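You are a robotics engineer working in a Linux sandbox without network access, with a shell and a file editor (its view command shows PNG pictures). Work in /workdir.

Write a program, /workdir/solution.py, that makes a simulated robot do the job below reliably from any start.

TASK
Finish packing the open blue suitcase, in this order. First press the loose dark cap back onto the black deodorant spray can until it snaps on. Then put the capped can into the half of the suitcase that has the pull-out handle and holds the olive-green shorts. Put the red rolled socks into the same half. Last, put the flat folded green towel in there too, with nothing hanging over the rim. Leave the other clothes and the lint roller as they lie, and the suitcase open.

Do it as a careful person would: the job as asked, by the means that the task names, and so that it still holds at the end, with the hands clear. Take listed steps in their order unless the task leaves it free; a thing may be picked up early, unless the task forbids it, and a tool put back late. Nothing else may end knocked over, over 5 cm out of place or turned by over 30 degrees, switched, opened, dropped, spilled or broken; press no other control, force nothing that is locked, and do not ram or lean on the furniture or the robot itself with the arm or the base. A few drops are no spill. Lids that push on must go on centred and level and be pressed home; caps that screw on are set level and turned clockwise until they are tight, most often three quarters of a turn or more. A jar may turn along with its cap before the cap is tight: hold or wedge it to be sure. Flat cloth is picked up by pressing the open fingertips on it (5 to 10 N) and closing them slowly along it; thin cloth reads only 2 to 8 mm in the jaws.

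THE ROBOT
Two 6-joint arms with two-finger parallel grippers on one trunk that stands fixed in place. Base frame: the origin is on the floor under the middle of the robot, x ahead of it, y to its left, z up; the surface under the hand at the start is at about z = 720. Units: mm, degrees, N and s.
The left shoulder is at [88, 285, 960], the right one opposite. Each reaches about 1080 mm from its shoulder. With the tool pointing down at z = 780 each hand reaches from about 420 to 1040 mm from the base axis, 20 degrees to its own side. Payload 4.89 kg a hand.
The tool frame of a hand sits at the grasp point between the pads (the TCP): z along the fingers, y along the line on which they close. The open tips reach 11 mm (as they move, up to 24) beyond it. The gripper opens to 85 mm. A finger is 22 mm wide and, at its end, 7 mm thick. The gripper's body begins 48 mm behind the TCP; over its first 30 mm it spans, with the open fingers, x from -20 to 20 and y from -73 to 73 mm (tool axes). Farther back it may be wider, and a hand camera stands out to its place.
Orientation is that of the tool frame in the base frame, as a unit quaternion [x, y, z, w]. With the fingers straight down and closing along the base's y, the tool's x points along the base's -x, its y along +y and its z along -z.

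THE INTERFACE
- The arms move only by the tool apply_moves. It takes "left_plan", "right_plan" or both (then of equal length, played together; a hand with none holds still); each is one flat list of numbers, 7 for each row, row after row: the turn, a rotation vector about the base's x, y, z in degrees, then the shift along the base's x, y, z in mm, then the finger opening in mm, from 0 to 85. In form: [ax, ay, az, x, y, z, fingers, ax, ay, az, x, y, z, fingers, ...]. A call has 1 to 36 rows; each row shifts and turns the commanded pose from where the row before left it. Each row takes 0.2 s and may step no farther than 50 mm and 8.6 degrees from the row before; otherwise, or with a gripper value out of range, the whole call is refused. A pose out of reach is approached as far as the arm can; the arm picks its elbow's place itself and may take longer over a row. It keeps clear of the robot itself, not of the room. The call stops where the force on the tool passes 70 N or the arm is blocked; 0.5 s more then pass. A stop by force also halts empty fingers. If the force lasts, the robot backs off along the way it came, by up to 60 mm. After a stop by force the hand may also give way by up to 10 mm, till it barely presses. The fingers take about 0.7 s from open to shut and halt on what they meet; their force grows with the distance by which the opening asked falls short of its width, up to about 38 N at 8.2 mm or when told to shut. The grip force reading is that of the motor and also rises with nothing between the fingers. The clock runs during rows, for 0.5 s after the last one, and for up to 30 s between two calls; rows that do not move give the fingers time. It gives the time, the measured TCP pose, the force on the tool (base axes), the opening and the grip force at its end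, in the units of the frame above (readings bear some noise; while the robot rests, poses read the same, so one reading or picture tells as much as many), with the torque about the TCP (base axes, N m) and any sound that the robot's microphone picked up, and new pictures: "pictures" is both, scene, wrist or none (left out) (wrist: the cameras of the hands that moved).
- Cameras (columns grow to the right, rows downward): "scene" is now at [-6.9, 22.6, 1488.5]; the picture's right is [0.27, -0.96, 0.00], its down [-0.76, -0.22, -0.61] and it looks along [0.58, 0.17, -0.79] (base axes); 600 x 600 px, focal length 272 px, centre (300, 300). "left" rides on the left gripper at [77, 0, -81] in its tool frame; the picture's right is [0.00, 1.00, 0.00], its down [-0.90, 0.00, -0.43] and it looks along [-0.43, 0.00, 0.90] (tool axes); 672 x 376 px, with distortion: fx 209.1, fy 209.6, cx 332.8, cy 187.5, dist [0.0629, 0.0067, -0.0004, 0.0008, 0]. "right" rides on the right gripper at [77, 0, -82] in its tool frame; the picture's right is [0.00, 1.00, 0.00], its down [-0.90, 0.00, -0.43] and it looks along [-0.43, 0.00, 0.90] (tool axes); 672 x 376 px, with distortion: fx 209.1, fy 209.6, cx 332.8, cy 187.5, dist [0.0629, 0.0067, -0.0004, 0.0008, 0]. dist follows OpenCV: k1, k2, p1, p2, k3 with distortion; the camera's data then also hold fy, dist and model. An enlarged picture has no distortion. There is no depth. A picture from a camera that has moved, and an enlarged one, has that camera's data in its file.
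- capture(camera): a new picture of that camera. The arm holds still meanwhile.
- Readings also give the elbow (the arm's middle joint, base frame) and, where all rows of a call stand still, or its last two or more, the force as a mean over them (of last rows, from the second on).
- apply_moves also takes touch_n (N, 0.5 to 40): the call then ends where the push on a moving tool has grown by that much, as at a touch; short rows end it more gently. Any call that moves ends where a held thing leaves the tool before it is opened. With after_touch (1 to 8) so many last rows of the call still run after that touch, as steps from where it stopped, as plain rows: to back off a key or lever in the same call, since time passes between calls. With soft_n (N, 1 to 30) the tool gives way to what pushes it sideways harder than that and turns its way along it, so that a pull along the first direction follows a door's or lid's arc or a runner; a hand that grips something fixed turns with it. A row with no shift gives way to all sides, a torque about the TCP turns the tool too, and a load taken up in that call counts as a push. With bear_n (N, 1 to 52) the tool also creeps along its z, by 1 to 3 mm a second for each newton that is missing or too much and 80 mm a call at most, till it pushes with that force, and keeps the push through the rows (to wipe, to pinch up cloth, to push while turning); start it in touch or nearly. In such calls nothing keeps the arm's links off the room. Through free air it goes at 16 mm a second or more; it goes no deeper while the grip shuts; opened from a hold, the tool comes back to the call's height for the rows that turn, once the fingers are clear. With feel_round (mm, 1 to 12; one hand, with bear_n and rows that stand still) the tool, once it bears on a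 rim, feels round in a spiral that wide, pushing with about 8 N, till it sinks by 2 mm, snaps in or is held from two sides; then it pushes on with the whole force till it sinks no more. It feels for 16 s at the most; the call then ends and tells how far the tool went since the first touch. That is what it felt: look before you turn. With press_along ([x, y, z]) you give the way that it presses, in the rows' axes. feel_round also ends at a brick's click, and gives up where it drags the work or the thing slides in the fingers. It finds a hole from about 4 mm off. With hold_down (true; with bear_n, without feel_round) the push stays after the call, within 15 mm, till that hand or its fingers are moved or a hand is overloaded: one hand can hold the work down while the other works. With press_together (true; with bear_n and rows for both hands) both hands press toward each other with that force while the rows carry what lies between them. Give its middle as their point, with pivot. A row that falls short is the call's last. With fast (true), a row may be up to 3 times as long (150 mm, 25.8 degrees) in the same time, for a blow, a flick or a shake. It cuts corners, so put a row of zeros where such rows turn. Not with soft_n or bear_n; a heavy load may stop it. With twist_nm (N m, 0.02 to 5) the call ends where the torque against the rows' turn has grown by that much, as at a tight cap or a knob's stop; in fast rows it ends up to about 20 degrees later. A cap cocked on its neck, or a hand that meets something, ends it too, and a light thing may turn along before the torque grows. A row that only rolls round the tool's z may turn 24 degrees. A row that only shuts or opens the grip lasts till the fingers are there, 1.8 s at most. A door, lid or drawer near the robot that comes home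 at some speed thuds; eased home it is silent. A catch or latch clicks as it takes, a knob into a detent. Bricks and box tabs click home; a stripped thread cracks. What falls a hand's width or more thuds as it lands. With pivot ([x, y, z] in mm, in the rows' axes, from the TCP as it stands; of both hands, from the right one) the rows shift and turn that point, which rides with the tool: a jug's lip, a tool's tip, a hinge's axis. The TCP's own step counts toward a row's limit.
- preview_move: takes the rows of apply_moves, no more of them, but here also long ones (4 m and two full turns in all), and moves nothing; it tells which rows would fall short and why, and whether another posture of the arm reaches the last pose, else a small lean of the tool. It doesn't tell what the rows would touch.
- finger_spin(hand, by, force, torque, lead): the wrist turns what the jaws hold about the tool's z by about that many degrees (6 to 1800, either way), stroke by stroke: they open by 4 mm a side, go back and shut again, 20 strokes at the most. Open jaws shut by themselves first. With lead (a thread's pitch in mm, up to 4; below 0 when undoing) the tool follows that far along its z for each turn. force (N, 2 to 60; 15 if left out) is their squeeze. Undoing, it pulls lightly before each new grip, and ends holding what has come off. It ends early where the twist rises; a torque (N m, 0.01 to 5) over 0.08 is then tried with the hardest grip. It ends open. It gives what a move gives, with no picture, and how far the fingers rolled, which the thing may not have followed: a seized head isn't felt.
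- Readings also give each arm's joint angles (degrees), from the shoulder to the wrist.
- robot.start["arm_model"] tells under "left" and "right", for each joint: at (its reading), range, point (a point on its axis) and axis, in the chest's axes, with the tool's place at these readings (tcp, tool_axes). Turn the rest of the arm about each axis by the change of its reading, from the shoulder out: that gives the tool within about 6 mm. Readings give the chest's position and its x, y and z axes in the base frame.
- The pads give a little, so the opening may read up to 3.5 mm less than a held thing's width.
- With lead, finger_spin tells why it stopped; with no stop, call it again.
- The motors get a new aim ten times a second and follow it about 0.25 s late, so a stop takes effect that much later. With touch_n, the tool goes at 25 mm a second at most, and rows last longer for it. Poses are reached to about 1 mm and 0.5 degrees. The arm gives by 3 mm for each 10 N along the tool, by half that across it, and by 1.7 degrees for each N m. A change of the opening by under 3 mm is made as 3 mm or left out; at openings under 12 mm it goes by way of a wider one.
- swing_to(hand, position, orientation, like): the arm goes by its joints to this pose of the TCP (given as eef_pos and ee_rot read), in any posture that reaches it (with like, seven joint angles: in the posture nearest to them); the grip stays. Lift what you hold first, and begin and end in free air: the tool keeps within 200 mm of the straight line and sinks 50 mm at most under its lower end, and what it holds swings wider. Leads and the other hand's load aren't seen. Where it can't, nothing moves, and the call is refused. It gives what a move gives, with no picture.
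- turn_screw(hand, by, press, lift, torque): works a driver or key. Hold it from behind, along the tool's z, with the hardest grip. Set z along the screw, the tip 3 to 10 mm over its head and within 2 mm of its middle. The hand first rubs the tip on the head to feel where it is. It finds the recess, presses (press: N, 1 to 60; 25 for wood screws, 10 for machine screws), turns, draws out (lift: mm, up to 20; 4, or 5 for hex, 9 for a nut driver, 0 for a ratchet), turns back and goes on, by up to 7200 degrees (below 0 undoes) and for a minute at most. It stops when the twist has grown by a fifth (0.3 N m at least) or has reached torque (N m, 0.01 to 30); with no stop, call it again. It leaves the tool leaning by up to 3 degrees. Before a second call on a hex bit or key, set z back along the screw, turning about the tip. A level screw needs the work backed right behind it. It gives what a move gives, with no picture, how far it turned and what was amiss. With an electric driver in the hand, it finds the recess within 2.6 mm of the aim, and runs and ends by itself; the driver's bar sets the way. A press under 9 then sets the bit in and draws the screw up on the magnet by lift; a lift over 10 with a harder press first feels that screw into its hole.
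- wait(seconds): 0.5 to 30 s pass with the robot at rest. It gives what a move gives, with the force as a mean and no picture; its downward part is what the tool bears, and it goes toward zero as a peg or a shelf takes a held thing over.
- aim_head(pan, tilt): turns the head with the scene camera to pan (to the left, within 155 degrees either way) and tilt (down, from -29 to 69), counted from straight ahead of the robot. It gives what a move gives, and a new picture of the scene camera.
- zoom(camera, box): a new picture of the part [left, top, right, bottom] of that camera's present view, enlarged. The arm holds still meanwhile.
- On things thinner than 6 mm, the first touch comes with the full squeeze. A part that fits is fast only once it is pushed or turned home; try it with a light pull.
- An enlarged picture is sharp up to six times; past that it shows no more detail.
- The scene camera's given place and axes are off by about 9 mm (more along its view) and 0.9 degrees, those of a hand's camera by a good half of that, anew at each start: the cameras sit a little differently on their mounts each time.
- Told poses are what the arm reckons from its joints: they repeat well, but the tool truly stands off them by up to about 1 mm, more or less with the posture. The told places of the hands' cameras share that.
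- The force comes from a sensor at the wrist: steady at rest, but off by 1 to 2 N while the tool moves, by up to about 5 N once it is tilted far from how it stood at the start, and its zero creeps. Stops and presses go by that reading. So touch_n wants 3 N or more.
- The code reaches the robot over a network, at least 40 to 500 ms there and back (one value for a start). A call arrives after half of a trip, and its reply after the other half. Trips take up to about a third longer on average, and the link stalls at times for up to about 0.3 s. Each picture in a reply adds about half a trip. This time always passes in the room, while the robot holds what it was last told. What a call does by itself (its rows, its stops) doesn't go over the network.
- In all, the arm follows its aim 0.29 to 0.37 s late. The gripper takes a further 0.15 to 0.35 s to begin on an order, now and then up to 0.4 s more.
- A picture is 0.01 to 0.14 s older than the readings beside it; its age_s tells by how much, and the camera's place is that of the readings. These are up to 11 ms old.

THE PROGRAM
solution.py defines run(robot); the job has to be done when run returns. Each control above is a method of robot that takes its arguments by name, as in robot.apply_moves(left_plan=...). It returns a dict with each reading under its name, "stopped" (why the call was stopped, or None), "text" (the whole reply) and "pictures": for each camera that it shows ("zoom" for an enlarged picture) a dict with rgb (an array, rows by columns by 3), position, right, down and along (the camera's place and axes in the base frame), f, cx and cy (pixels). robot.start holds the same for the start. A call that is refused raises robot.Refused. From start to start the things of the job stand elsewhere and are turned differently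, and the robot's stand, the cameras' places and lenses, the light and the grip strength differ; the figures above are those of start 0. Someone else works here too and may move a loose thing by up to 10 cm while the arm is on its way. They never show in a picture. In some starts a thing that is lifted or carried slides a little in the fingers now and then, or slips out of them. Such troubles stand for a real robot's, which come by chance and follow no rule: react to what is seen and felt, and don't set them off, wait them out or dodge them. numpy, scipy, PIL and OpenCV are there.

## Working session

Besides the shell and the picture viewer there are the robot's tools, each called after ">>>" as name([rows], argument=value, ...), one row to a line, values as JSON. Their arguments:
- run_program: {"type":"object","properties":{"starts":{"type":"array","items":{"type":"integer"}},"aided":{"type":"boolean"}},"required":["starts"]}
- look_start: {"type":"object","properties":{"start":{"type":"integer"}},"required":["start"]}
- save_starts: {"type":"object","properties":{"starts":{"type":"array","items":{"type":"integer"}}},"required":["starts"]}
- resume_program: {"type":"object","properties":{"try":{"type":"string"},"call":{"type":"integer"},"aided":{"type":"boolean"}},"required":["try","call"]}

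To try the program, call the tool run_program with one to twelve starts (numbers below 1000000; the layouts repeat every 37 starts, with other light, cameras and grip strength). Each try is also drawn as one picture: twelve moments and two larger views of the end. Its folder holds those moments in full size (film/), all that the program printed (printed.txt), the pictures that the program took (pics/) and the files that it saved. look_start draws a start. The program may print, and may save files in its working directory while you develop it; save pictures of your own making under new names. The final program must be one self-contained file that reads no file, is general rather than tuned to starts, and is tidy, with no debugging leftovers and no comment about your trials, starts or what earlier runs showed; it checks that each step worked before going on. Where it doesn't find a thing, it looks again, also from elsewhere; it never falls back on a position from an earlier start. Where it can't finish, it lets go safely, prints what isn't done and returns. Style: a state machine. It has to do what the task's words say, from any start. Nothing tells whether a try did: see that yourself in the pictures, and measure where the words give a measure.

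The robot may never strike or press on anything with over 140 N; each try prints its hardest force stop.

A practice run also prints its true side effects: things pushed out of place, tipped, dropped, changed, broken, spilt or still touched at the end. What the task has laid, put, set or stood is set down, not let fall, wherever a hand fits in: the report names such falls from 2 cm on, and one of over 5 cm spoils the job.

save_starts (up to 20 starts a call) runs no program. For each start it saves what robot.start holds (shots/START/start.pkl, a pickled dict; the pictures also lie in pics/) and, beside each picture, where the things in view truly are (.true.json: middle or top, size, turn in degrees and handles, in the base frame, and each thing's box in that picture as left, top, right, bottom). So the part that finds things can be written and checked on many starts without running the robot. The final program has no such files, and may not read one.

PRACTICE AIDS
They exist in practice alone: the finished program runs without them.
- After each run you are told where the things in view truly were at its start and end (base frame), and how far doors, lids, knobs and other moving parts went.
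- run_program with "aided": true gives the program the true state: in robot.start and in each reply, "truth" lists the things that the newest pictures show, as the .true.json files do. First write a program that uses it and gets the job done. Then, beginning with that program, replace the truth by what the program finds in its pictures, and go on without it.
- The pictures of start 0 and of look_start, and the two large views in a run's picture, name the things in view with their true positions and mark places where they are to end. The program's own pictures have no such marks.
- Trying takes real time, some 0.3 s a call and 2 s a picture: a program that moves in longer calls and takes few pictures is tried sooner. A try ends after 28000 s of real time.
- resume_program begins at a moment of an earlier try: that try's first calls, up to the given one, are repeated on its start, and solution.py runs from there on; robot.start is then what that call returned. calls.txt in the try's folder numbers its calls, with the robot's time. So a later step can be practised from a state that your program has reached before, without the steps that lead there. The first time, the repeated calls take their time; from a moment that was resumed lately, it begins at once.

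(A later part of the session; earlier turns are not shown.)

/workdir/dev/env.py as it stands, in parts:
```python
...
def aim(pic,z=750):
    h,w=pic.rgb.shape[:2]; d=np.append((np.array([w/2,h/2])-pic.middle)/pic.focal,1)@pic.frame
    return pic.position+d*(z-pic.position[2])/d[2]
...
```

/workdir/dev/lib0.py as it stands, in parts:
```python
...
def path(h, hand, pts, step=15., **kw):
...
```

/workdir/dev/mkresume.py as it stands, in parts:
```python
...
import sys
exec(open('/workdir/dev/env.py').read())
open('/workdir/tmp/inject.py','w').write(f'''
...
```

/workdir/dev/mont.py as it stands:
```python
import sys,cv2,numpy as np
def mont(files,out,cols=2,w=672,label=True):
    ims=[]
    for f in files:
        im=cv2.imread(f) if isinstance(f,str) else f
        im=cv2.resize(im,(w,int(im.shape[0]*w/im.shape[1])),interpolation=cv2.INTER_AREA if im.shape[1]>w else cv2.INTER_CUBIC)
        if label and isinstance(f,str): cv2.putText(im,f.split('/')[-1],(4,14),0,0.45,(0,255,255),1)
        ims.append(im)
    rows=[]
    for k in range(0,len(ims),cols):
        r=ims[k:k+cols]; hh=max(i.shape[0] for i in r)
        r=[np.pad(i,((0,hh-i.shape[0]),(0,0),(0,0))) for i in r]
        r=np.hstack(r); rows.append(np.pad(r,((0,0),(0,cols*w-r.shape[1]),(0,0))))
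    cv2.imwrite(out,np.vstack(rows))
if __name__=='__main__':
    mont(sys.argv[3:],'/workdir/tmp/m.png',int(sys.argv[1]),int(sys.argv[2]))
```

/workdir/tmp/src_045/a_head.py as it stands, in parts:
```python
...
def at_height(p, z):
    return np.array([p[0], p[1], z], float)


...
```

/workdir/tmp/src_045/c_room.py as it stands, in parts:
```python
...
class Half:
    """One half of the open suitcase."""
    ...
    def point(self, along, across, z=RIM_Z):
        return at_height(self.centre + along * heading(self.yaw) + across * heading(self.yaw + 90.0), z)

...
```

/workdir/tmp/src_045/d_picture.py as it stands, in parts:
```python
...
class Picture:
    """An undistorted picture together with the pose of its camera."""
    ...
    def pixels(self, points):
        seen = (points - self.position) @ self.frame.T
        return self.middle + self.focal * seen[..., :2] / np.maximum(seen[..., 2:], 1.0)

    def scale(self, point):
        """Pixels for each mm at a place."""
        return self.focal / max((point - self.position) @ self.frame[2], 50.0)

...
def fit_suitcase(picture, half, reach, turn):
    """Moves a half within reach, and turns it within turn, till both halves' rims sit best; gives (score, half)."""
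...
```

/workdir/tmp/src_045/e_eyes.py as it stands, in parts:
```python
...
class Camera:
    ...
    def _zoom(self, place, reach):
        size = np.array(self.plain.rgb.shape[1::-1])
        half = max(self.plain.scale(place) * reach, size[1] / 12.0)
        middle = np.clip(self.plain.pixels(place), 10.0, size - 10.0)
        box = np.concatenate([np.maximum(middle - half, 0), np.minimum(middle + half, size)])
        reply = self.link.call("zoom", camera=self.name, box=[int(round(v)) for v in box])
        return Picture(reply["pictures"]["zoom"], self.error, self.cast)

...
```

>>> run_program(starts=[1057,1058,1059,1060,1061,1062,1063,1064,1065,1066,1069,1070])

```text
start 1057: the program ran to its end; ended at 276 s after 107 calls; force stops 0; side effects: none; picture: runs/045_start1057/film.png
truly, at the start (base frame, mm): deodorant can middle [273.0, 69.0, 797.0], turned 175.0 degrees; suitcase middle [561.0, -184.0, 780.0], turned -90.0 degrees; clean rolled socks middle [750.0, 70.0, 748.0]; folded towel middle [402.0, 600.0, 725.0], its own corners [[507.0, 751.0, 723.0], [499.0, 749.0, 729.0], [500.0, 451.0, 728.0], [503.0, 453.0, 723.0]], 53% lying open; baggage label middle [578.0, 17.0, 816.0], its own corners [[547.0, 16.0, 794.0], [618.0, 19.0, 798.0], [587.0, 17.0, 829.0], [564.0, 17.0, 835.0]], 24% lying open; grey lint roller roll middle [582.0, 163.0, 748.0], turned to -0.7 degrees (shut 0.0, open 360.0); lint roller middle [505.0, 158.0, 745.0], turned -86.0 degrees; dirt-bike t-shirt middle [589.0, 277.0, 726.0], its own corners (two of the hem, then the upper outer ends) [[279.0, 222.0, 731.0], [278.0, 219.0, 727.0], [778.0, 245.0, 725.0], [758.0, 372.0, 732.0]], the middle of its top edge [858.0, 323.0, 722.0], 51% lying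 open; suitcase pull handle middle [457.0, -198.0, 734.0], slid to 0.0 (shut 0.0, open 400.0); olive shorts middle [381.0, -156.0, 770.0], its own corners (two of the hem, then the upper outer ends) [[308.0, -39.0, 792.0], [308.0, -257.0, 756.0], [466.0, -234.0, 747.0], [423.0, -24.0, 747.0]], the middle of its top edge [424.0, -155.0, 747.0], 27% lying open
truly, at the end (base frame, mm): deodorant can middle [735.0, -216.0, 770.0], turned -1.0 degrees; suitcase middle [561.0, -184.0, 780.0], turned -90.0 degrees; clean rolled socks middle [742.0, -70.0, 774.0]; folded towel middle [569.0, -181.0, 757.0], its own corners [[685.0, -95.0, 749.0], [679.0, -41.0, 749.0], [690.0, -266.0, 749.0], [605.0, -327.0, 749.0]], 47% lying open; lock-side suitcase hook middle [405.0, -810.0, 815.0], turned to 90.0 degrees (shut 0.0, open 90.0); suitcase lid middle [562.0, -603.0, 750.0], turned to 180.0 degrees (shut 0.0, open 180.0)
truly, parts that move: grey lint roller roll turns from 0 (shut) to 360 (open) degrees: -0.7 at the start, -0.7 to -0.7 on the way, -0.7 at the end; suitcase pull handle slides from 0 (shut) to 400 (open) mm: 0 at the start, 0 to 0 on the way, 0 at the end; suitcase lid turns from 0 (shut) to 180 (open) degrees: 180 at the start, 180 to 180 on the way, 180 at the end; pull handle release button slides from 0 (shut) to 4 (open) mm: -0 at the start, -0 to -0 on the way, -0 at the end; first lock dial turns from 0 (shut) to 324 (open) degrees: 144 at the start, 144 to 144 on the way, 144 at the end; second lock dial turns from 0 (shut) to 324 (open) degrees: 72 at the start, 72 to 72 on the way, 72 at the end; third lock dial turns from 0 (shut) to 324 (open) degrees: 252 at the start, 252 to 252 on the way, 252 at the end; back left castor turns from 0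 (shut) to 360 (open) degrees: 2.2 at the start, 2.2 to 2.3 on the way, 2.3 at the end

start 1058: the program ran to its end; ended at 268 s after 122 calls; force stops 0; side effects: none; picture: runs/045_start1058/film.png
truly, at the start (base frame, mm): deodorant can middle [327.0, 88.0, 797.0], turned 107.0 degrees; suitcase middle [561.0, -184.0, 780.0], turned -90.0 degrees; clean rolled socks middle [750.0, 70.0, 748.0]; folded towel middle [402.0, 600.0, 725.0], its own corners [[507.0, 751.0, 723.0], [499.0, 749.0, 729.0], [500.0, 451.0, 728.0], [503.0, 453.0, 723.0]], 53% lying open; lint roller middle [505.0, 158.0, 745.0], turned -86.0 degrees; grey lint roller roll middle [582.0, 163.0, 748.0], turned to -0.7 degrees (shut 0.0, open 360.0); baggage label middle [578.0, 17.0, 816.0], its own corners [[547.0, 16.0, 794.0], [618.0, 19.0, 798.0], [587.0, 17.0, 829.0], [564.0, 17.0, 835.0]], 24% lying open; dirt-bike t-shirt middle [589.0, 277.0, 726.0], its own corners (two of the hem, then the upper outer ends) [[279.0, 222.0, 731.0], [278.0, 219.0, 727.0], [778.0, 245.0, 725.0], [758.0, 372.0, 732.0]], the middle of its top edge [858.0, 323.0, 722.0], 51% lying open; lid middle [400.0, 60.0, 741.0], turned -90.0 degrees; third lock dial middle [407.0, 2.0, 782.0], turned to 252.0 degrees (shut 0.0, open 324.0); second lock dial middle [392.0, 2.0, 782.0], turned to 72.0 degrees (shut 0.0, open 324.0); first lock dial middle [378.0, 2.0, 782.0], turned to 144.0 degrees (shut 0.0, open 324.0); suitcase pull handle middle [457.0, -198.0, 734.0], slid to 0.0 (shut 0.0, open 400.0); olive shorts middle [381.0, -156.0, 770.0], its own corners (two of the hem, then the upper outer ends) [[308.0, -39.0, 792.0], [308.0, -257.0, 756.0], [466.0, -234.0, 747.0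], [423.0, -24.0, 747.0]], the middle of its top edge [424.0, -155.0, 747.0], 27% lying open
truly, at the end (base frame, mm): deodorant can middle [727.0, -198.0, 770.0], turned -180.0 degrees; suitcase middle [561.0, -184.0, 780.0], turned -90.0 degrees; clean rolled socks middle [741.0, -67.0, 774.0]; folded towel middle [574.0, -183.0, 758.0], its own corners [[635.0, -63.0, 749.0], [678.0, -38.0, 749.0], [688.0, -272.0, 749.0], [598.0, -227.0, 749.0]], 44% lying open; lock-side suitcase hook middle [405.0, -810.0, 815.0], turned to 90.0 degrees (shut 0.0, open 90.0); suitcase lid middle [562.0, -603.0, 750.0], turned to 180.0 degrees (shut 0.0, open 180.0)
truly, parts that move: grey lint roller roll turns from 0 (shut) to 360 (open) degrees: -0.7 at the start, -0.7 to -0.7 on the way, -0.7 at the end; third lock dial turns from 0 (shut) to 324 (open) degrees: 252 at the start, 252 to 252 on the way, 252 at the end; second lock dial turns from 0 (shut) to 324 (open) degrees: 72 at the start, 72 to 72 on the way, 72 at the end; first lock dial turns from 0 (shut) to 324 (open) degrees: 144 at the start, 144 to 144 on the way, 144 at the end; suitcase pull handle slides from 0 (shut) to 400 (open) mm: 0 at the start, 0 to 0 on the way, 0 at the end; suitcase lid turns from 0 (shut) to 180 (open) degrees: 180 at the start, 180 to 180 on the way, 180 at the end; pull handle release button slides from 0 (shut) to 4 (open) mm: -0 at the start, -0 to -0 on the way, -0 at the end; back left wheel turns from 0 (shut) to 360 (open) degrees: -0 at the start, -0 to -0 on the way, -0 at the end
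PACK_CAN: the can slipped out of the fingers

start 1059: the program ran to its end; ended at 259 s after 106 calls; force stops 0; side effects: none; picture: runs/045_start1059/film.png
truly, at the start (base frame, mm): deodorant can middle [331.0, 193.0, 797.0], turned -98.0 degrees; suitcase middle [612.0, -84.0, 780.0], turned -90.0 degrees; clean rolled socks middle [800.0, 170.0, 748.0]; folded towel middle [452.0, 700.0, 725.0], its own corners [[557.0, 852.0, 723.0], [549.0, 849.0, 729.0], [550.0, 551.0, 728.0], [553.0, 553.0, 723.0]], 53% lying open; olive shorts middle [431.0, -56.0, 770.0], its own corners (two of the hem, then the upper outer ends) [[358.0, 61.0, 792.0], [358.0, -157.0, 756.0], [516.0, -134.0, 747.0], [473.0, 76.0, 747.0]], the middle of its top edge [474.0, -55.0, 747.0], 27% lying open; dirt-bike t-shirt middle [639.0, 377.0, 726.0], its own corners (two of the hem, then the upper outer ends) [[329.0, 322.0, 731.0], [328.0, 319.0, 727.0], [828.0, 345.0, 725.0], [808.0, 472.0, 732.0]], the middle of its top edge [908.0, 424.0, 722.0], 51% lying open; third lock dial middle [457.0, 102.0, 782.0], turned to 252.0 degrees (shut 0.0, open 324.0); second lock dial middle [442.0, 102.0, 782.0], turned to 72.0 degrees (shut 0.0, open 324.0); baggage label middle [628.0, 118.0, 816.0], its own corners [[597.0, 117.0, 794.0], [668.0, 119.0, 798.0], [637.0, 118.0, 829.0], [614.0, 117.0, 835.0]], 24% lying open; grey lint roller roll middle [632.0, 263.0, 748.0], turned to -0.7 degrees (shut 0.0, open 360.0); suitcase pull handle middle [507.0, -98.0, 734.0], slid to 0.0 (shut 0.0, open 400.0); lint roller middle [555.0, 258.0, 745.0], turned -86.0 degrees; pull handle release button middle [325.0, -98.0, 734.0], slid to -0.0 (shut 0.0, open 4.0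)
truly, at the end (base frame, mm): deodorant can middle [786.0, -110.0, 770.0], turned 180.0 degrees; suitcase middle [612.0, -84.0, 780.0], turned -90.0 degrees; clean rolled socks middle [792.0, 32.0, 774.0]; folded towel middle [659.0, -80.0, 760.0], its own corners [[708.0, 72.0, 752.0], [732.0, 46.0, 752.0], [696.0, -231.0, 792.0], [752.0, -193.0, 749.0]], 40% lying open; lock-side suitcase hook middle [455.0, -710.0, 815.0], turned to 90.0 degrees (shut 0.0, open 90.0); suitcase lid middle [612.0, -503.0, 750.0], turned to 180.0 degrees (shut 0.0, open 180.0)
truly, parts that move: third lock dial turns from 0 (shut) to 324 (open) degrees: 252 at the start, 252 to 252 on the way, 252 at the end; second lock dial turns from 0 (shut) to 324 (open) degrees: 72 at the start, 72 to 72 on the way, 72 at the end; grey lint roller roll turns from 0 (shut) to 360 (open) degrees: -0.7 at the start, -0.7 to -0.7 on the way, -0.7 at the end; suitcase pull handle slides from 0 (shut) to 400 (open) mm: 0 at the start, 0 to 0 on the way, 0 at the end; pull handle release button slides from 0 (shut) to 4 (open) mm: -0 at the start, -0 to -0 on the way, -0 at the end; suitcase lid turns from 0 (shut) to 180 (open) degrees: 180 at the start, 180 to 180 on the way, 180 at the end; first lock dial turns from 0 (shut) to 324 (open) degrees: 144 at the start, 144 to 144 on the way, 144 at the end; back left castor turns from 0 (shut) to 360 (open) degrees: 2.2 at the start, 2.2 to 2.4 on the way, 2.4 at the end

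start 1060: the program ran to its end; ended at 255 s after 106 calls; force stops 0; side effects: none; picture: runs/045_start1060/film.png
truly, at the start (base frame, mm): deodorant can middle [291.0, 185.0, 797.0], turned 48.0 degrees; suitcase middle [561.0, -84.0, 780.0], turned -90.0 degrees; clean rolled socks middle [750.0, 170.0, 748.0]; folded towel middle [402.0, 700.0, 725.0], its own corners [[507.0, 851.0, 723.0], [499.0, 849.0, 729.0], [500.0, 551.0, 728.0], [503.0, 553.0, 723.0]], 53% lying open; baggage label middle [578.0, 117.0, 816.0], its own corners [[547.0, 116.0, 794.0], [618.0, 119.0, 798.0], [587.0, 117.0, 829.0], [564.0, 117.0, 835.0]], 24% lying open; olive shorts middle [381.0, -56.0, 770.0], its own corners (two of the hem, then the upper outer ends) [[308.0, 61.0, 792.0], [308.0, -157.0, 756.0], [466.0, -134.0, 747.0], [423.0, 76.0, 747.0]], the middle of its top edge [424.0, -55.0, 747.0], 27% lying open; third lock dial middle [407.0, 102.0, 782.0], turned to 252.0 degrees (shut 0.0, open 324.0); second lock dial middle [393.0, 102.0, 782.0], turned to 72.0 degrees (shut 0.0, open 324.0); first lock dial middle [378.0, 102.0, 782.0], turned to 144.0 degrees (shut 0.0, open 324.0); dirt-bike t-shirt middle [589.0, 377.0, 726.0], its own corners (two of the hem, then the upper outer ends) [[279.0, 322.0, 731.0], [278.0, 319.0, 727.0], [778.0, 345.0, 725.0], [758.0, 472.0, 732.0]], the middle of its top edge [858.0, 423.0, 722.0], 51% lying open; suitcase pull handle middle [457.0, -98.0, 734.0], slid to 0.0 (shut 0.0, open 400.0); lint roller middle [506.0, 258.0, 745.0], turned -86.0 degrees; grey lint roller roll middle [582.0, 263.0, 748.0], turned to -0.7 degrees (shut 0.0, open 360.0); lid middle [400.0, 160.0, 741.0], turned -90.0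 degrees; pull handle release button middle [275.0, -98.0, 734.0], slid to -0.0 (shut 0.0, open 4.0)
truly, at the end (base frame, mm): deodorant can middle [731.0, -114.0, 770.0], turned 180.0 degrees; suitcase middle [561.0, -84.0, 780.0], turned -90.0 degrees; clean rolled socks middle [742.0, 37.0, 774.0]; folded towel middle [602.0, -85.0, 762.0], its own corners [[693.0, 33.0, 749.0], [667.0, 15.0, 755.0], [667.0, -215.0, 764.0], [643.0, -180.0, 749.0]], 36% lying open; lock-side suitcase hook middle [405.0, -710.0, 815.0], turned to 90.0 degrees (shut 0.0, open 90.0); suitcase lid middle [562.0, -503.0, 750.0], turned to 180.0 degrees (shut 0.0, open 180.0); wheel-side suitcase hook middle [760.0, -710.0, 815.0], turned to 90.0 degrees (shut 0.0, open 90.0)
truly, parts that move: third lock dial turns from 0 (shut) to 324 (open) degrees: 252 at the start, 252 to 252 on the way, 252 at the end; second lock dial turns from 0 (shut) to 324 (open) degrees: 72 at the start, 72 to 72 on the way, 72 at the end; first lock dial turns from 0 (shut) to 324 (open) degrees: 144 at the start, 144 to 144 on the way, 144 at the end; suitcase pull handle slides from 0 (shut) to 400 (open) mm: 0 at the start, 0 to 0 on the way, 0 at the end; grey lint roller roll turns from 0 (shut) to 360 (open) degrees: -0.7 at the start, -0.7 to -0.7 on the way, -0.7 at the end; pull handle release button slides from 0 (shut) to 4 (open) mm: -0 at the start, -0 to -0 on the way, -0 at the end; suitcase lid turns from 0 (shut) to 180 (open) degrees: 180 at the start, 180 to 180 on the way, 180 at the end; back left wheel turns from 0 (shut) to 360 (open) degrees: -0 at the start, -0 to -0 on the way, -0 at the end

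start 1061: the program ran to its end; ended at 276 s after 123 calls; force stops 0; side effects: none; picture: runs/045_start1061/film.png
truly, at the start (base frame, mm): deodorant can middle [326.0, 121.0, 797.0], turned 98.0 degrees; suitcase middle [611.0, -134.0, 780.0], turned -90.0 degrees; clean rolled socks middle [800.0, 120.0, 748.0]; folded towel middle [452.0, 650.0, 725.0], its own corners [[557.0, 801.0, 723.0], [549.0, 799.0, 729.0], [550.0, 501.0, 728.0], [553.0, 503.0, 723.0]], 53% lying open; lint roller middle [555.0, 208.0, 745.0], turned -86.0 degrees; suitcase pull handle middle [507.0, -148.0, 734.0], slid to 0.0 (shut 0.0, open 400.0); olive shorts middle [431.0, -106.0, 770.0], its own corners (two of the hem, then the upper outer ends) [[358.0, 11.0, 792.0], [358.0, -207.0, 756.0], [516.0, -184.0, 747.0], [473.0, 26.0, 747.0]], the middle of its top edge [474.0, -105.0, 747.0], 27% lying open; grey lint roller roll middle [632.0, 213.0, 748.0], turned to -0.7 degrees (shut 0.0, open 360.0); baggage label middle [628.0, 67.0, 816.0], its own corners [[597.0, 66.0, 794.0], [668.0, 69.0, 798.0], [637.0, 67.0, 829.0], [614.0, 67.0, 835.0]], 24% lying open; third lock dial middle [457.0, 52.0, 782.0], turned to 252.0 degrees (shut 0.0, open 324.0); second lock dial middle [443.0, 52.0, 782.0], turned to 72.0 degrees (shut 0.0, open 324.0); lid middle [450.0, 110.0, 741.0], turned -90.0 degrees; first lock dial middle [428.0, 52.0, 782.0], turned to 144.0 degrees (shut 0.0, open 324.0); dirt-bike t-shirt middle [639.0, 327.0, 726.0], its own corners (two of the hem, then the upper outer ends) [[329.0, 272.0, 731.0], [328.0, 269.0, 727.0], [828.0, 295.0, 725.0], [808.0, 421.0, 732.0]], the middle of its top edge [908.0, 373.0, 722.0], 51% lying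 open; pull handle release button middle [325.0, -148.0, 734.0], slid to -0.0 (shut 0.0, open 4.0)
truly, at the end (base frame, mm): deodorant can middle [791.0, -161.0, 770.0], turned 0.0 degrees; suitcase middle [611.0, -134.0, 780.0], turned -90.0 degrees; clean rolled socks middle [793.0, -19.0, 774.0]; folded towel middle [629.0, -131.0, 757.0], its own corners [[710.0, -90.0, 749.0], [736.0, 14.0, 749.0], [763.0, -187.0, 749.0], [682.0, -276.0, 749.0]], 45% lying open; lock-side suitcase hook middle [455.0, -760.0, 815.0], turned to 90.0 degrees (shut 0.0, open 90.0); suitcase lid middle [612.0, -553.0, 750.0], turned to 180.0 degrees (shut 0.0, open 180.0)
truly, parts that move: suitcase pull handle slides from 0 (shut) to 400 (open) mm: 0 at the start, 0 to 0 on the way, 0 at the end; grey lint roller roll turns from 0 (shut) to 360 (open) degrees: -0.7 at the start, -0.7 to -0.7 on the way, -0.7 at the end; third lock dial turns from 0 (shut) to 324 (open) degrees: 252 at the start, 252 to 252 on the way, 252 at the end; second lock dial turns from 0 (shut) to 324 (open) degrees: 72 at the start, 72 to 72 on the way, 72 at the end; first lock dial turns from 0 (shut) to 324 (open) degrees: 144 at the start, 144 to 144 on the way, 144 at the end; pull handle release button slides from 0 (shut) to 4 (open) mm: -0 at the start, -0 to -0 on the way, -0 at the end; suitcase lid turns from 0 (shut) to 180 (open) degrees: 180 at the start, 180 to 180 on the way, 180 at the end; back left wheel turns from 0 (shut) to 360 (open) degrees: -0 at the start, -0 to -0 on the way, -0 at the end
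PACK_CAN: the can slipped out of the fingers

start 1062: the program ran to its end; ended at 313 s after 124 calls; force stops 0; side effects: none; picture: runs/045_start1062/film.png
truly, at the start (base frame, mm): deodorant can middle [274.0, 185.0, 797.0], turned 38.0 degrees; suitcase middle [511.0, -84.0, 780.0], turned -90.0 degrees; clean rolled socks middle [700.0, 170.0, 748.0]; folded towel middle [352.0, 700.0, 725.0], its own corners [[457.0, 851.0, 723.0], [449.0, 849.0, 729.0], [450.0, 551.0, 728.0], [453.0, 553.0, 723.0]], 53% lying open; baggage label middle [528.0, 117.0, 816.0], its own corners [[497.0, 116.0, 794.0], [568.0, 119.0, 798.0], [537.0, 117.0, 829.0], [514.0, 117.0, 835.0]], 24% lying open; olive shorts middle [331.0, -56.0, 770.0], its own corners (two of the hem, then the upper outer ends) [[258.0, 61.0, 792.0], [258.0, -157.0, 756.0], [416.0, -134.0, 747.0], [373.0, 76.0, 747.0]], the middle of its top edge [374.0, -55.0, 747.0], 27% lying open; dirt-bike t-shirt middle [539.0, 377.0, 726.0], its own corners (two of the hem, then the upper outer ends) [[229.0, 322.0, 731.0], [228.0, 319.0, 727.0], [728.0, 345.0, 725.0], [708.0, 472.0, 732.0]], the middle of its top edge [808.0, 423.0, 722.0], 51% lying open; grey lint roller roll middle [532.0, 263.0, 748.0], turned to -0.7 degrees (shut 0.0, open 360.0); suitcase pull handle middle [407.0, -98.0, 734.0], slid to 0.0 (shut 0.0, open 400.0); lint roller middle [456.0, 258.0, 745.0], turned -86.0 degrees; lid middle [350.0, 160.0, 741.0], turned -90.0 degrees
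truly, at the end (base frame, mm): deodorant can middle [690.0, -113.0, 770.0], turned 180.0 degrees; suitcase middle [511.0, -84.0, 780.0], turned -90.0 degrees; clean rolled socks middle [694.0, 31.0, 774.0]; folded towel middle [553.0, -87.0, 756.0], its own corners [[645.0, 48.0, 749.0], [617.0, 61.0, 752.0], [658.0, -214.0, 749.0], [645.0, -160.0, 749.0]], 47% lying open; lock-side suitcase hook middle [355.0, -710.0, 815.0], turned to 90.0 degrees (shut 0.0, open 90.0); suitcase lid middle [512.0, -503.0, 750.0], turned to 180.0 degrees (shut 0.0, open 180.0); wheel-side suitcase hook middle [710.0, -710.0, 815.0], turned to 90.0 degrees (shut 0.0, open 90.0)
truly, parts that move: grey lint roller roll turns from 0 (shut) to 360 (open) degrees: -0.7 at the start, -0.7 to -0.7 on the way, -0.7 at the end; suitcase pull handle slides from 0 (shut) to 400 (open) mm: 0 at the start, 0 to 0 on the way, 0 at the end; suitcase lid turns from 0 (shut) to 180 (open) degrees: 180 at the start, 180 to 180 on the way, 180 at the end; pull handle release button slides from 0 (shut) to 4 (open) mm: -0 at the start, -0 to -0 on the way, -0 at the end; first lock dial turns from 0 (shut) to 324 (open) degrees: 144 at the start, 144 to 144 on the way, 144 at the end; second lock dial turns from 0 (shut) to 324 (open) degrees: 72 at the start, 72 to 72 on the way, 72 at the end; third lock dial turns from 0 (shut) to 324 (open) degrees: 252 at the start, 252 to 252 on the way, 252 at the end; back left castor turns from 0 (shut) to 360 (open) degrees: 2.2 at the start, 2.2 to 2.4 on the way, 2.4 at the end
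PACK_CAN: the can slipped out of the fingers

start 1063: the program ran to its end; ended at 232 s after 109 calls; force stops 0; side effects: none; picture: runs/045_start1063/film.png
truly, at the start (base frame, mm): deodorant can middle [224.0, 176.0, 797.0], turned -3.0 degrees; suitcase middle [511.0, -84.0, 780.0], turned -90.0 degrees; clean rolled socks middle [700.0, 170.0, 748.0]; folded towel middle [352.0, 700.0, 725.0], its own corners [[457.0, 851.0, 723.0], [449.0, 849.0, 729.0], [450.0, 551.0, 728.0], [453.0, 553.0, 723.0]], 53% lying open; baggage label middle [528.0, 117.0, 816.0], its own corners [[497.0, 116.0, 794.0], [568.0, 119.0, 798.0], [537.0, 117.0, 829.0], [514.0, 117.0, 835.0]], 24% lying open; third lock dial middle [357.0, 102.0, 782.0], turned to 252.0 degrees (shut 0.0, open 324.0); second lock dial middle [343.0, 102.0, 782.0], turned to 72.0 degrees (shut 0.0, open 324.0); first lock dial middle [328.0, 102.0, 782.0], turned to 144.0 degrees (shut 0.0, open 324.0); olive shorts middle [331.0, -56.0, 770.0], its own corners (two of the hem, then the upper outer ends) [[258.0, 61.0, 792.0], [258.0, -157.0, 756.0], [416.0, -134.0, 747.0], [373.0, 76.0, 747.0]], the middle of its top edge [374.0, -55.0, 747.0], 27% lying open; dirt-bike t-shirt middle [539.0, 377.0, 726.0], its own corners (two of the hem, then the upper outer ends) [[229.0, 322.0, 731.0], [228.0, 319.0, 727.0], [728.0, 345.0, 725.0], [708.0, 472.0, 732.0]], the middle of its top edge [808.0, 423.0, 722.0], 51% lying open; lint roller middle [456.0, 258.0, 745.0], turned -86.0 degrees; grey lint roller roll middle [532.0, 263.0, 748.0], turned to -0.7 degrees (shut 0.0, open 360.0); suitcase pull handle middle [407.0, -98.0, 734.0], slid to 0.0 (shut 0.0, open 400.0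); lid middle [350.0, 160.0, 741.0], turned -90.0 degrees
truly, at the end (base frame, mm): deodorant can middle [694.0, -108.0, 770.0], turned -180.0 degrees; suitcase middle [511.0, -84.0, 780.0], turned -90.0 degrees; clean rolled socks middle [696.0, 36.0, 774.0]; folded towel middle [553.0, -82.0, 760.0], its own corners [[639.0, -6.0, 749.0], [602.0, 80.0, 749.0], [646.0, -189.0, 753.0], [565.0, -169.0, 749.0]], 40% lying open; lock-side suitcase hook middle [355.0, -710.0, 815.0], turned to 90.0 degrees (shut 0.0, open 90.0); suitcase lid middle [512.0, -503.0, 750.0], turned to 180.0 degrees (shut 0.0, open 180.0); wheel-side suitcase hook middle [710.0, -710.0, 815.0], turned to 90.0 degrees (shut 0.0, open 90.0)
truly, parts that move: third lock dial turns from 0 (shut) to 324 (open) degrees: 252 at the start, 252 to 252 on the way, 252 at the end; second lock dial turns from 0 (shut) to 324 (open) degrees: 72 at the start, 72 to 72 on the way, 72 at the end; first lock dial turns from 0 (shut) to 324 (open) degrees: 144 at the start, 144 to 144 on the way, 144 at the end; grey lint roller roll turns from 0 (shut) to 360 (open) degrees: -0.7 at the start, -0.7 to -0.7 on the way, -0.7 at the end; suitcase pull handle slides from 0 (shut) to 400 (open) mm: 0 at the start, 0 to 0 on the way, 0 at the end; suitcase lid turns from 0 (shut) to 180 (open) degrees: 180 at the start, 180 to 180 on the way, 180 at the end; pull handle release button slides from 0 (shut) to 4 (open) mm: -0 at the start, -0 to -0 on the way, -0 at the end; back left castor turns from 0 (shut) to 360 (open) degrees: 2.2 at the start, 2.2 to 2.4 on the way, 2.4 at the end

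start 1064: the program ran to its end; ended at 262 s after 109 calls; force stops 0; side effects: none; picture: runs/045_start1064/film.png
truly, at the start (base frame, mm): deodorant can middle [283.0, 140.0, 797.0], turned -164.0 degrees; suitcase middle [511.0, -134.0, 780.0], turned -90.0 degrees; clean rolled socks middle [700.0, 120.0, 748.0]; folded towel middle [352.0, 650.0, 725.0], its own corners [[457.0, 801.0, 723.0], [449.0, 799.0, 729.0], [450.0, 501.0, 728.0], [453.0, 503.0, 723.0]], 53% lying open; baggage label middle [528.0, 67.0, 816.0], its own corners [[497.0, 66.0, 794.0], [568.0, 69.0, 798.0], [537.0, 67.0, 829.0], [514.0, 67.0, 835.0]], 24% lying open; dirt-bike t-shirt middle [539.0, 327.0, 726.0], its own corners (two of the hem, then the upper outer ends) [[229.0, 272.0, 731.0], [228.0, 269.0, 727.0], [728.0, 295.0, 725.0], [708.0, 422.0, 732.0]], the middle of its top edge [808.0, 373.0, 722.0], 51% lying open; suitcase pull handle middle [407.0, -148.0, 734.0], slid to 0.0 (shut 0.0, open 400.0); olive shorts middle [331.0, -106.0, 770.0], its own corners (two of the hem, then the upper outer ends) [[258.0, 11.0, 792.0], [258.0, -207.0, 756.0], [416.0, -184.0, 747.0], [373.0, 26.0, 747.0]], the middle of its top edge [374.0, -105.0, 747.0], 27% lying open; grey lint roller roll middle [532.0, 213.0, 748.0], turned to -0.7 degrees (shut 0.0, open 360.0); flower-print t-shirt middle [716.0, 660.0, 739.0], its own corners (two of the hem, then the upper outer ends) [[741.0, 697.0, 727.0], [588.0, 736.0, 761.0], [625.0, 617.0, 742.0], [873.0, 687.0, 732.0]], the middle of its top edge [860.0, 597.0, 722.0], 22% lying open; lint roller middle [455.0, 208.0, 745.0], turned -86.0 degrees; back left castor middle [802.0, 11.0, 754.0], turned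 to 2.2 degrees (shut 0.0, open 360.0)
truly, at the end (base frame, mm): deodorant can middle [682.0, -164.0, 770.0], turned 0.0 degrees; suitcase middle [511.0, -134.0, 780.0], turned -90.0 degrees; clean rolled socks middle [691.0, -21.0, 774.0]; folded towel middle [546.0, -130.0, 757.0], its own corners [[621.0, 9.0, 749.0], [631.0, 11.0, 754.0], [625.0, -196.0, 753.0], [623.0, -204.0, 749.0]], 43% lying open; lock-side suitcase hook middle [355.0, -760.0, 815.0], turned to 90.0 degrees (shut 0.0, open 90.0); suitcase lid middle [512.0, -553.0, 750.0], turned to 180.0 degrees (shut 0.0, open 180.0); wheel-side suitcase hook middle [710.0, -760.0, 815.0], turned to 90.0 degrees (shut 0.0, open 90.0)
truly, parts that move: suitcase pull handle slides from 0 (shut) to 400 (open) mm: 0 at the start, 0 to 0 on the way, 0 at the end; grey lint roller roll turns from 0 (shut) to 360 (open) degrees: -0.7 at the start, -0.7 to -0.7 on the way, -0.7 at the end; back left castor turns from 0 (shut) to 360 (open) degrees: 2.2 at the start, 2.2 to 2.4 on the way, 2.4 at the end; suitcase lid turns from 0 (shut) to 180 (open) degrees: 180 at the start, 180 to 180 on the way, 180 at the end; pull handle release button slides from 0 (shut) to 4 (open) mm: -0 at the start, -0 to -0 on the way, -0 at the end; first lock dial turns from 0 (shut) to 324 (open) degrees: 144 at the start, 144 to 144 on the way, 144 at the end; second lock dial turns from 0 (shut) to 324 (open) degrees: 72 at the start, 72 to 72 on the way, 72 at the end; third lock dial turns from 0 (shut) to 324 (open) degrees: 252 at the start, 252 to 252 on the way, 252 at the end

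start 1065: the program ran to its end; ended at 264 s after 108 calls; force stops 0; side effects: none; picture: runs/045_start1065/film.png
truly, at the start (base frame, mm): deodorant can middle [298.0, 70.0, 797.0], turned 175.0 degrees; suitcase middle [561.0, -184.0, 780.0], turned -90.0 degrees; clean rolled socks middle [750.0, 70.0, 748.0]; folded towel middle [402.0, 600.0, 725.0], its own corners [[507.0, 751.0, 723.0], [499.0, 749.0, 729.0], [500.0, 451.0, 728.0], [503.0, 453.0, 723.0]], 53% lying open; suitcase pull handle middle [457.0, -198.0, 734.0], slid to 0.0 (shut 0.0, open 400.0); baggage label middle [578.0, 17.0, 816.0], its own corners [[547.0, 16.0, 794.0], [618.0, 19.0, 798.0], [587.0, 17.0, 829.0], [564.0, 17.0, 835.0]], 24% lying open; olive shorts middle [381.0, -156.0, 770.0], its own corners (two of the hem, then the upper outer ends) [[308.0, -39.0, 792.0], [308.0, -257.0, 756.0], [466.0, -234.0, 747.0], [423.0, -24.0, 747.0]], the middle of its top edge [424.0, -155.0, 747.0], 27% lying open; dirt-bike t-shirt middle [589.0, 277.0, 726.0], its own corners (two of the hem, then the upper outer ends) [[279.0, 222.0, 731.0], [278.0, 219.0, 727.0], [778.0, 245.0, 725.0], [758.0, 372.0, 732.0]], the middle of its top edge [858.0, 323.0, 722.0], 51% lying open; grey lint roller roll middle [582.0, 163.0, 748.0], turned to -0.7 degrees (shut 0.0, open 360.0); lint roller middle [505.0, 158.0, 745.0], turned -86.0 degrees; lid inner wheel middle [872.0, -455.0, 754.0], turned to 0.0 degrees (shut 0.0, open 360.0); third lock dial middle [407.0, 2.0, 782.0], turned to 252.0 degrees (shut 0.0, open 324.0)
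truly, at the end (base frame, mm): deodorant can middle [735.0, -210.0, 770.0], turned 0.0 degrees; suitcase middle [561.0, -184.0, 780.0], turned -90.0 degrees; clean rolled socks middle [740.0, -70.0, 774.0]; folded towel middle [584.0, -181.0, 755.0], its own corners [[686.0, -70.0, 749.0], [678.0, -22.0, 749.0], [700.0, -315.0, 749.0], [649.0, -259.0, 749.0]], 50% lying open; lock-side suitcase hook middle [405.0, -810.0, 815.0], turned to 90.0 degrees (shut 0.0, open 90.0); suitcase lid middle [562.0, -603.0, 750.0], turned to 180.0 degrees (shut 0.0, open 180.0)
truly, parts that move: suitcase pull handle slides from 0 (shut) to 400 (open) mm: 0 at the start, 0 to 0 on the way, 0 at the end; grey lint roller roll turns from 0 (shut) to 360 (open) degrees: -0.7 at the start, -0.7 to -0.7 on the way, -0.7 at the end; lid inner wheel turns from 0 (shut) to 360 (open) degrees: 0 at the start, 0 to 0 on the way, 0 at the end; third lock dial turns from 0 (shut) to 324 (open) degrees: 252 at the start, 252 to 252 on the way, 252 at the end; suitcase lid turns from 0 (shut) to 180 (open) degrees: 180 at the start, 180 to 180 on the way, 180 at the end; pull handle release button slides from 0 (shut) to 4 (open) mm: -0 at the start, -0 to -0 on the way, -0 at the end; first lock dial turns from 0 (shut) to 324 (open) degrees: 144 at the start, 144 to 144 on the way, 144 at the end; second lock dial turns from 0 (shut) to 324 (open) degrees: 72 at the start, 72 to 72 on the way, 72 at the end

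start 1066: the program ran to its end; ended at 244 s after 109 calls; force stops 0; side effects: none; picture: runs/045_start1066/film.png
truly, at the start (base frame, mm): deodorant can middle [326.0, 187.0, 797.0], turned -122.0 degrees; suitcase middle [561.0, -84.0, 780.0], turned -90.0 degrees; clean rolled socks middle [750.0, 170.0, 748.0]; folded towel middle [402.0, 700.0, 725.0], its own corners [[507.0, 851.0, 723.0], [499.0, 849.0, 729.0], [500.0, 551.0, 728.0], [503.0, 553.0, 723.0]], 53% lying open; baggage label middle [578.0, 117.0, 816.0], its own corners [[547.0, 116.0, 794.0], [618.0, 119.0, 798.0], [587.0, 117.0, 829.0], [564.0, 117.0, 835.0]], 24% lying open; dirt-bike t-shirt middle [589.0, 377.0, 726.0], its own corners (two of the hem, then the upper outer ends) [[279.0, 322.0, 731.0], [278.0, 319.0, 727.0], [778.0, 345.0, 725.0], [758.0, 472.0, 732.0]], the middle of its top edge [858.0, 423.0, 722.0], 51% lying open; olive shorts middle [381.0, -56.0, 770.0], its own corners (two of the hem, then the upper outer ends) [[308.0, 61.0, 792.0], [308.0, -157.0, 756.0], [466.0, -134.0, 747.0], [423.0, 76.0, 747.0]], the middle of its top edge [424.0, -55.0, 747.0], 27% lying open; grey lint roller roll middle [582.0, 263.0, 748.0], turned to -0.7 degrees (shut 0.0, open 360.0); lint roller middle [506.0, 258.0, 745.0], turned -86.0 degrees; suitcase pull handle middle [457.0, -98.0, 734.0], slid to 0.0 (shut 0.0, open 400.0)
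truly, at the end (base frame, mm): deodorant can middle [734.0, -148.0, 770.0], turned 0.0 degrees; suitcase middle [561.0, -84.0, 780.0], turned -90.0 degrees; clean rolled socks middle [743.0, 28.0, 774.0]; folded towel middle [592.0, -120.0, 761.0], its own corners [[603.0, -228.0, 755.0], [667.0, 80.0, 749.0], [654.0, -131.0, 749.0], [511.0, -224.0, 752.0]], 41% lying open; lock-side suitcase hook middle [405.0, -710.0, 815.0], turned to 90.0 degrees (shut 0.0, open 90.0); suitcase lid middle [562.0, -503.0, 750.0], turned to 180.0 degrees (shut 0.0, open 180.0); wheel-side suitcase hook middle [760.0, -710.0, 815.0], turned to 90.0 degrees (shut 0.0, open 90.0)
truly, parts that move: grey lint roller roll turns from 0 (shut) to 360 (open) degrees: -0.7 at the start, -0.7 to -0.7 on the way, -0.7 at the end; suitcase pull handle slides from 0 (shut) to 400 (open) mm: 0 at the start, 0 to 0 on the way, 0 at the end; suitcase lid turns from 0 (shut) to 180 (open) degrees: 180 at the start, 180 to 180 on the way, 180 at the end; pull handle release button slides from 0 (shut) to 4 (open) mm: -0 at the start, -0 to -0 on the way, -0 at the end; first lock dial turns from 0 (shut) to 324 (open) degrees: 144 at the start, 144 to 144 on the way, 144 at the end; second lock dial turns from 0 (shut) to 324 (open) degrees: 72 at the start, 72 to 72 on the way, 72 at the end; third lock dial turns from 0 (shut) to 324 (open) degrees: 252 at the start, 252 to 252 on the way, 252 at the end; back left castor turns from 0 (shut) to 360 (open) degrees: 2.2 at the start, 2.2 to 2.3 on the way, 2.3 at the end

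start 1069: the program ran to its end; ended at 230 s after 108 calls; force stops 0; side effects: none; picture: runs/045_start1069/film.png
truly, at the start (base frame, mm): deodorant can middle [281.0, 187.0, 797.0], turned -28.0 degrees; suitcase middle [511.0, -84.0, 780.0], turned -90.0 degrees; clean rolled socks middle [700.0, 170.0, 748.0]; folded towel middle [352.0, 700.0, 725.0], its own corners [[457.0, 851.0, 723.0], [449.0, 849.0, 729.0], [450.0, 551.0, 728.0], [453.0, 553.0, 723.0]], 53% lying open; baggage label middle [528.0, 117.0, 816.0], its own corners [[497.0, 116.0, 794.0], [568.0, 119.0, 798.0], [537.0, 117.0, 829.0], [514.0, 117.0, 835.0]], 24% lying open; olive shorts middle [331.0, -56.0, 770.0], its own corners (two of the hem, then the upper outer ends) [[258.0, 61.0, 792.0], [258.0, -157.0, 756.0], [416.0, -134.0, 747.0], [373.0, 76.0, 747.0]], the middle of its top edge [374.0, -55.0, 747.0], 27% lying open; dirt-bike t-shirt middle [539.0, 377.0, 726.0], its own corners (two of the hem, then the upper outer ends) [[229.0, 322.0, 731.0], [228.0, 319.0, 727.0], [728.0, 345.0, 725.0], [708.0, 472.0, 732.0]], the middle of its top edge [808.0, 423.0, 722.0], 51% lying open; suitcase pull handle middle [407.0, -98.0, 734.0], slid to 0.0 (shut 0.0, open 400.0); grey lint roller roll middle [532.0, 263.0, 748.0], turned to -0.7 degrees (shut 0.0, open 360.0); lint roller middle [456.0, 258.0, 745.0], turned -86.0 degrees; lid middle [350.0, 160.0, 741.0], turned -90.0 degrees
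truly, at the end (base frame, mm): deodorant can middle [678.0, -115.0, 770.0], turned 180.0 degrees; suitcase middle [511.0, -84.0, 780.0], turned -90.0 degrees; clean rolled socks middle [691.0, 28.0, 774.0]; folded towel middle [538.0, -77.0, 755.0], its own corners [[634.0, 39.0, 749.0], [638.0, 69.0, 749.0], [647.0, -200.0, 754.0], [633.0, -195.0, 749.0]], 49% lying open; lock-side suitcase hook middle [355.0, -710.0, 815.0], turned to 90.0 degrees (shut 0.0, open 90.0); suitcase lid middle [512.0, -503.0, 750.0], turned to 180.0 degrees (shut 0.0, open 180.0); wheel-side suitcase hook middle [710.0, -710.0, 815.0], turned to 90.0 degrees (shut 0.0, open 90.0)
truly, parts that move: suitcase pull handle slides from 0 (shut) to 400 (open) mm: 0 at the start, 0 to 0 on the way, 0 at the end; grey lint roller roll turns from 0 (shut) to 360 (open) degrees: -0.7 at the start, -0.7 to -0.7 on the way, -0.7 at the end; suitcase lid turns from 0 (shut) to 180 (open) degrees: 180 at the start, 180 to 180 on the way, 180 at the end; pull handle release button slides from 0 (shut) to 4 (open) mm: -0 at the start, -0 to -0 on the way, -0 at the end; first lock dial turns from 0 (shut) to 324 (open) degrees: 144 at the start, 144 to 144 on the way, 144 at the end; second lock dial turns from 0 (shut) to 324 (open) degrees: 72 at the start, 72 to 72 on the way, 72 at the end; third lock dial turns from 0 (shut) to 324 (open) degrees: 252 at the start, 252 to 252 on the way, 252 at the end; back left castor turns from 0 (shut) to 360 (open) degrees: 2.2 at the start, 2.2 to 2.3 on the way, 2.3 at the end

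start 1070: the program ran to its end; ended at 249 s after 107 calls; force stops 0; side effects: none; picture: runs/045_start1070/film.png
truly, at the start (base frame, mm): deodorant can middle [283.0, 130.0, 797.0], turned 155.0 degrees; suitcase middle [562.0, -134.0, 780.0], turned -90.0 degrees; clean rolled socks middle [750.0, 120.0, 748.0]; folded towel middle [402.0, 650.0, 725.0], its own corners [[507.0, 802.0, 723.0], [499.0, 799.0, 729.0], [500.0, 501.0, 728.0], [503.0, 503.0, 723.0]], 53% lying open; baggage label middle [578.0, 68.0, 816.0], its own corners [[547.0, 67.0, 794.0], [618.0, 69.0, 798.0], [587.0, 68.0, 829.0], [564.0, 67.0, 835.0]], 24% lying open; olive shorts middle [381.0, -106.0, 770.0], its own corners (two of the hem, then the upper outer ends) [[308.0, 11.0, 792.0], [308.0, -207.0, 756.0], [466.0, -184.0, 747.0], [423.0, 26.0, 747.0]], the middle of its top edge [424.0, -105.0, 747.0], 27% lying open; suitcase pull handle middle [457.0, -148.0, 734.0], slid to 0.0 (shut 0.0, open 400.0); dirt-bike t-shirt middle [589.0, 327.0, 726.0], its own corners (two of the hem, then the upper outer ends) [[279.0, 272.0, 731.0], [278.0, 269.0, 727.0], [778.0, 295.0, 725.0], [758.0, 422.0, 732.0]], the middle of its top edge [858.0, 374.0, 722.0], 51% lying open; grey lint roller roll middle [582.0, 213.0, 748.0], turned to -0.7 degrees (shut 0.0, open 360.0); lint roller middle [505.0, 208.0, 745.0], turned -86.0 degrees; lid middle [400.0, 110.0, 741.0], turned -90.0 degrees
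truly, at the end (base frame, mm): deodorant can middle [740.0, -160.0, 770.0], turned 0.0 degrees; suitcase middle [562.0, -134.0, 780.0], turned -90.0 degrees; clean rolled socks middle [744.0, -17.0, 774.0]; folded towel middle [580.0, -129.0, 763.0], its own corners [[681.0, -54.0, 749.0], [679.0, 22.0, 749.0], [689.0, -262.0, 749.0], [549.0, -186.0, 749.0]], 42% lying open; lock-side suitcase hook middle [405.0, -760.0, 815.0], turned to 90.0 degrees (shut 0.0, open 90.0); suitcase lid middle [562.0, -553.0, 750.0], turned to 180.0 degrees (shut 0.0, open 180.0)
truly, parts that move: suitcase pull handle slides from 0 (shut) to 400 (open) mm: 0 at the start, 0 to 0 on the way, 0 at the end; grey lint roller roll turns from 0 (shut) to 360 (open) degrees: -0.7 at the start, -0.7 to -0.7 on the way, -0.7 at the end; suitcase lid turns from 0 (shut) to 180 (open) degrees: 180 at the start, 180 to 180 on the way, 180 at the end; pull handle release button slides from 0 (shut) to 4 (open) mm: -0 at the start, -0 to -0 on the way, -0 at the end; first lock dial turns from 0 (shut) to 324 (open) degrees: 144 at the start, 144 to 144 on the way, 144 at the end; second lock dial turns from 0 (shut) to 324 (open) degrees: 72 at the start, 72 to 72 on the way, 72 at the end; third lock dial turns from 0 (shut) to 324 (open) degrees: 252 at the start, 252 to 252 on the way, 252 at the end; back left castor turns from 0 (shut) to 360 (open) degrees: 2.2 at the start, 2.2 to 2.3 on the way, 2.3 at the end
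```

```bash
cd /workdir; cat dev/ends.py; python3 dev/ends.py '045*'; cat runs/045*/printed.txt
```

```text
"""python3 dev/ends.py PATTERN... -> tmp/m.png : each run's last overview picture"""
import sys,glob,cv2,numpy as np,os
ims=[]
for p in sys.argv[1:]:
    for r in sorted(glob.glob('/workdir/runs/'+p)):
        f=sorted(glob.glob(r+'/pics/*_zoom.png'),key=lambda f:int(os.path.basename(f).split('_')[0]))[-1]
        im=cv2.imread(f); h,w=im.shape[:2]; im=(255*(im/255.)**0.75).astype(np.uint8)
        im=cv2.resize(im,(400,int(400*h/w)),interpolation=cv2.INTER_AREA); im=np.pad(im,((0,max(0,225-len(im))),(0,0),(0,0)))[:225].copy()
        cv2.putText(im,r.split('/')[-1],(2,14),0,0.5,(0,255,255)); ims.append(im)
ims+=[np.zeros_like(ims[0])]*(-len(ims)%4)
cv2.imwrite('/workdir/tmp/m.png',np.vstack([np.hstack(ims[i:i+4]) for i in range(0,len(ims),4)]))
PACK_CAN: the can slipped out of the fingers
PACK_CAN: the can slipped out of the fingers
PACK_CAN: the can slipped out of the fingers
```

View /workdir/tmp/m.png

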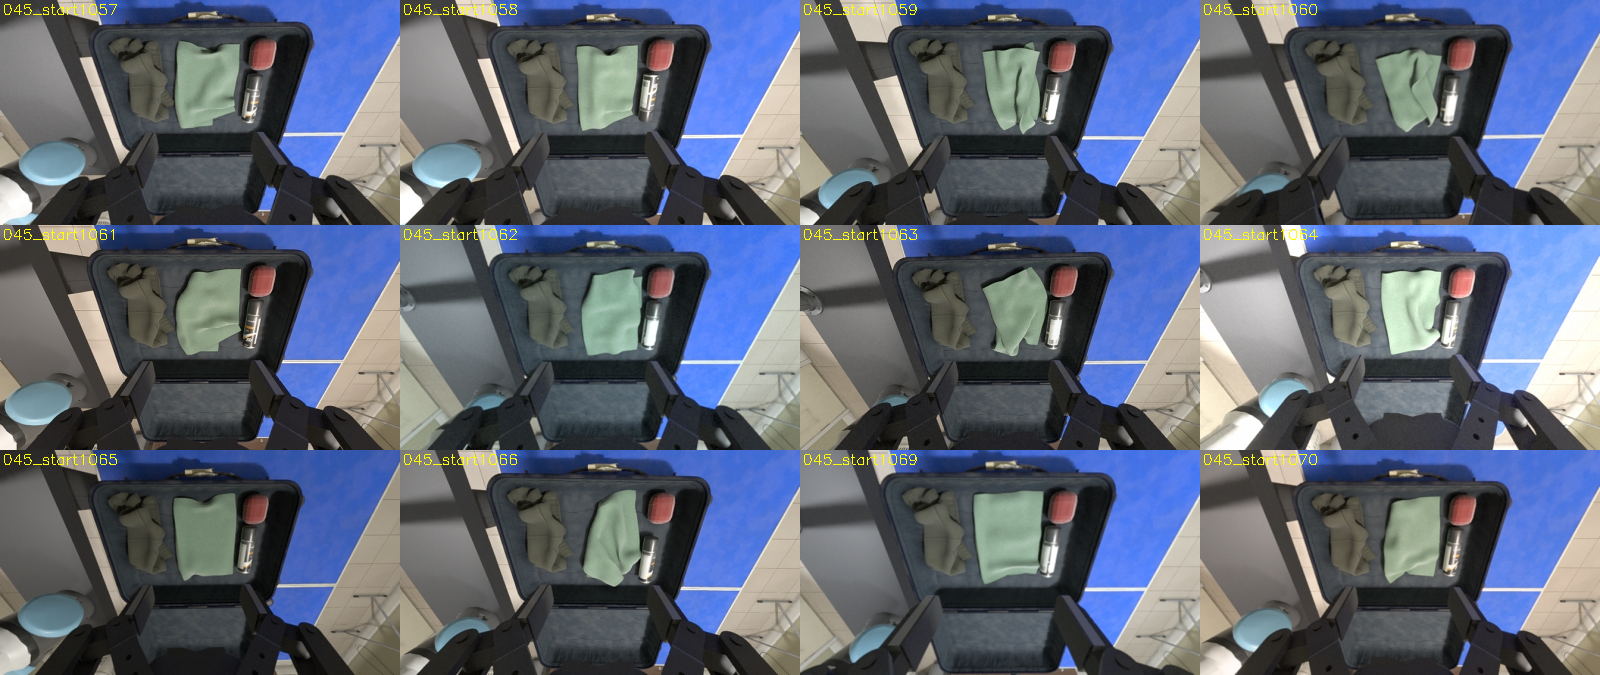

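```bash
cd /workdir && cat > dev/caps.py <<'E'
"""python3 dev/caps.py PATTERN -> tmp/m.png : each run's last close look at the packed can"""
import sys,re
exec(open('/workdir/dev/env.py').read())
ims=[]
for r in sorted(glob.glob('/workdir/runs/'+sys.argv[1])):
    f=sorted(glob.glob(r+'/pics/*_zoom.png'),key=lambda f:int(os.path.basename(f).split('_')[0]))[-1]
    pic=Picture(loadpic(f)); _,half=fit_suitcase(pic,Half(at_height(aim(pic,840),0),0.),120,3)
    u,v=pic.pixels(half.point(175,20,770)).astype(int); r_=int(190*pic.scale(half.point(175,20,770)))
    im=(255*(pic.rgb[:,:,::-1]/255)**0.6).astype(np.uint8); im=np.pad(im,((r_,r_),(r_,r_),(0,0)))[v:v+2*r_,u+r_//2:u+r_//2+r_]
    im=cv2.resize(im,(200,400),interpolation=cv2.INTER_CUBIC); cv2.putText(im,r[-4:],(2,14),0,0.5,(0,255,255)); ims.append(im)
mont(ims,'/workdir/tmp/m.png',6,200)
E
python3 dev/caps.py '045*'
```

```text
(no output)
```

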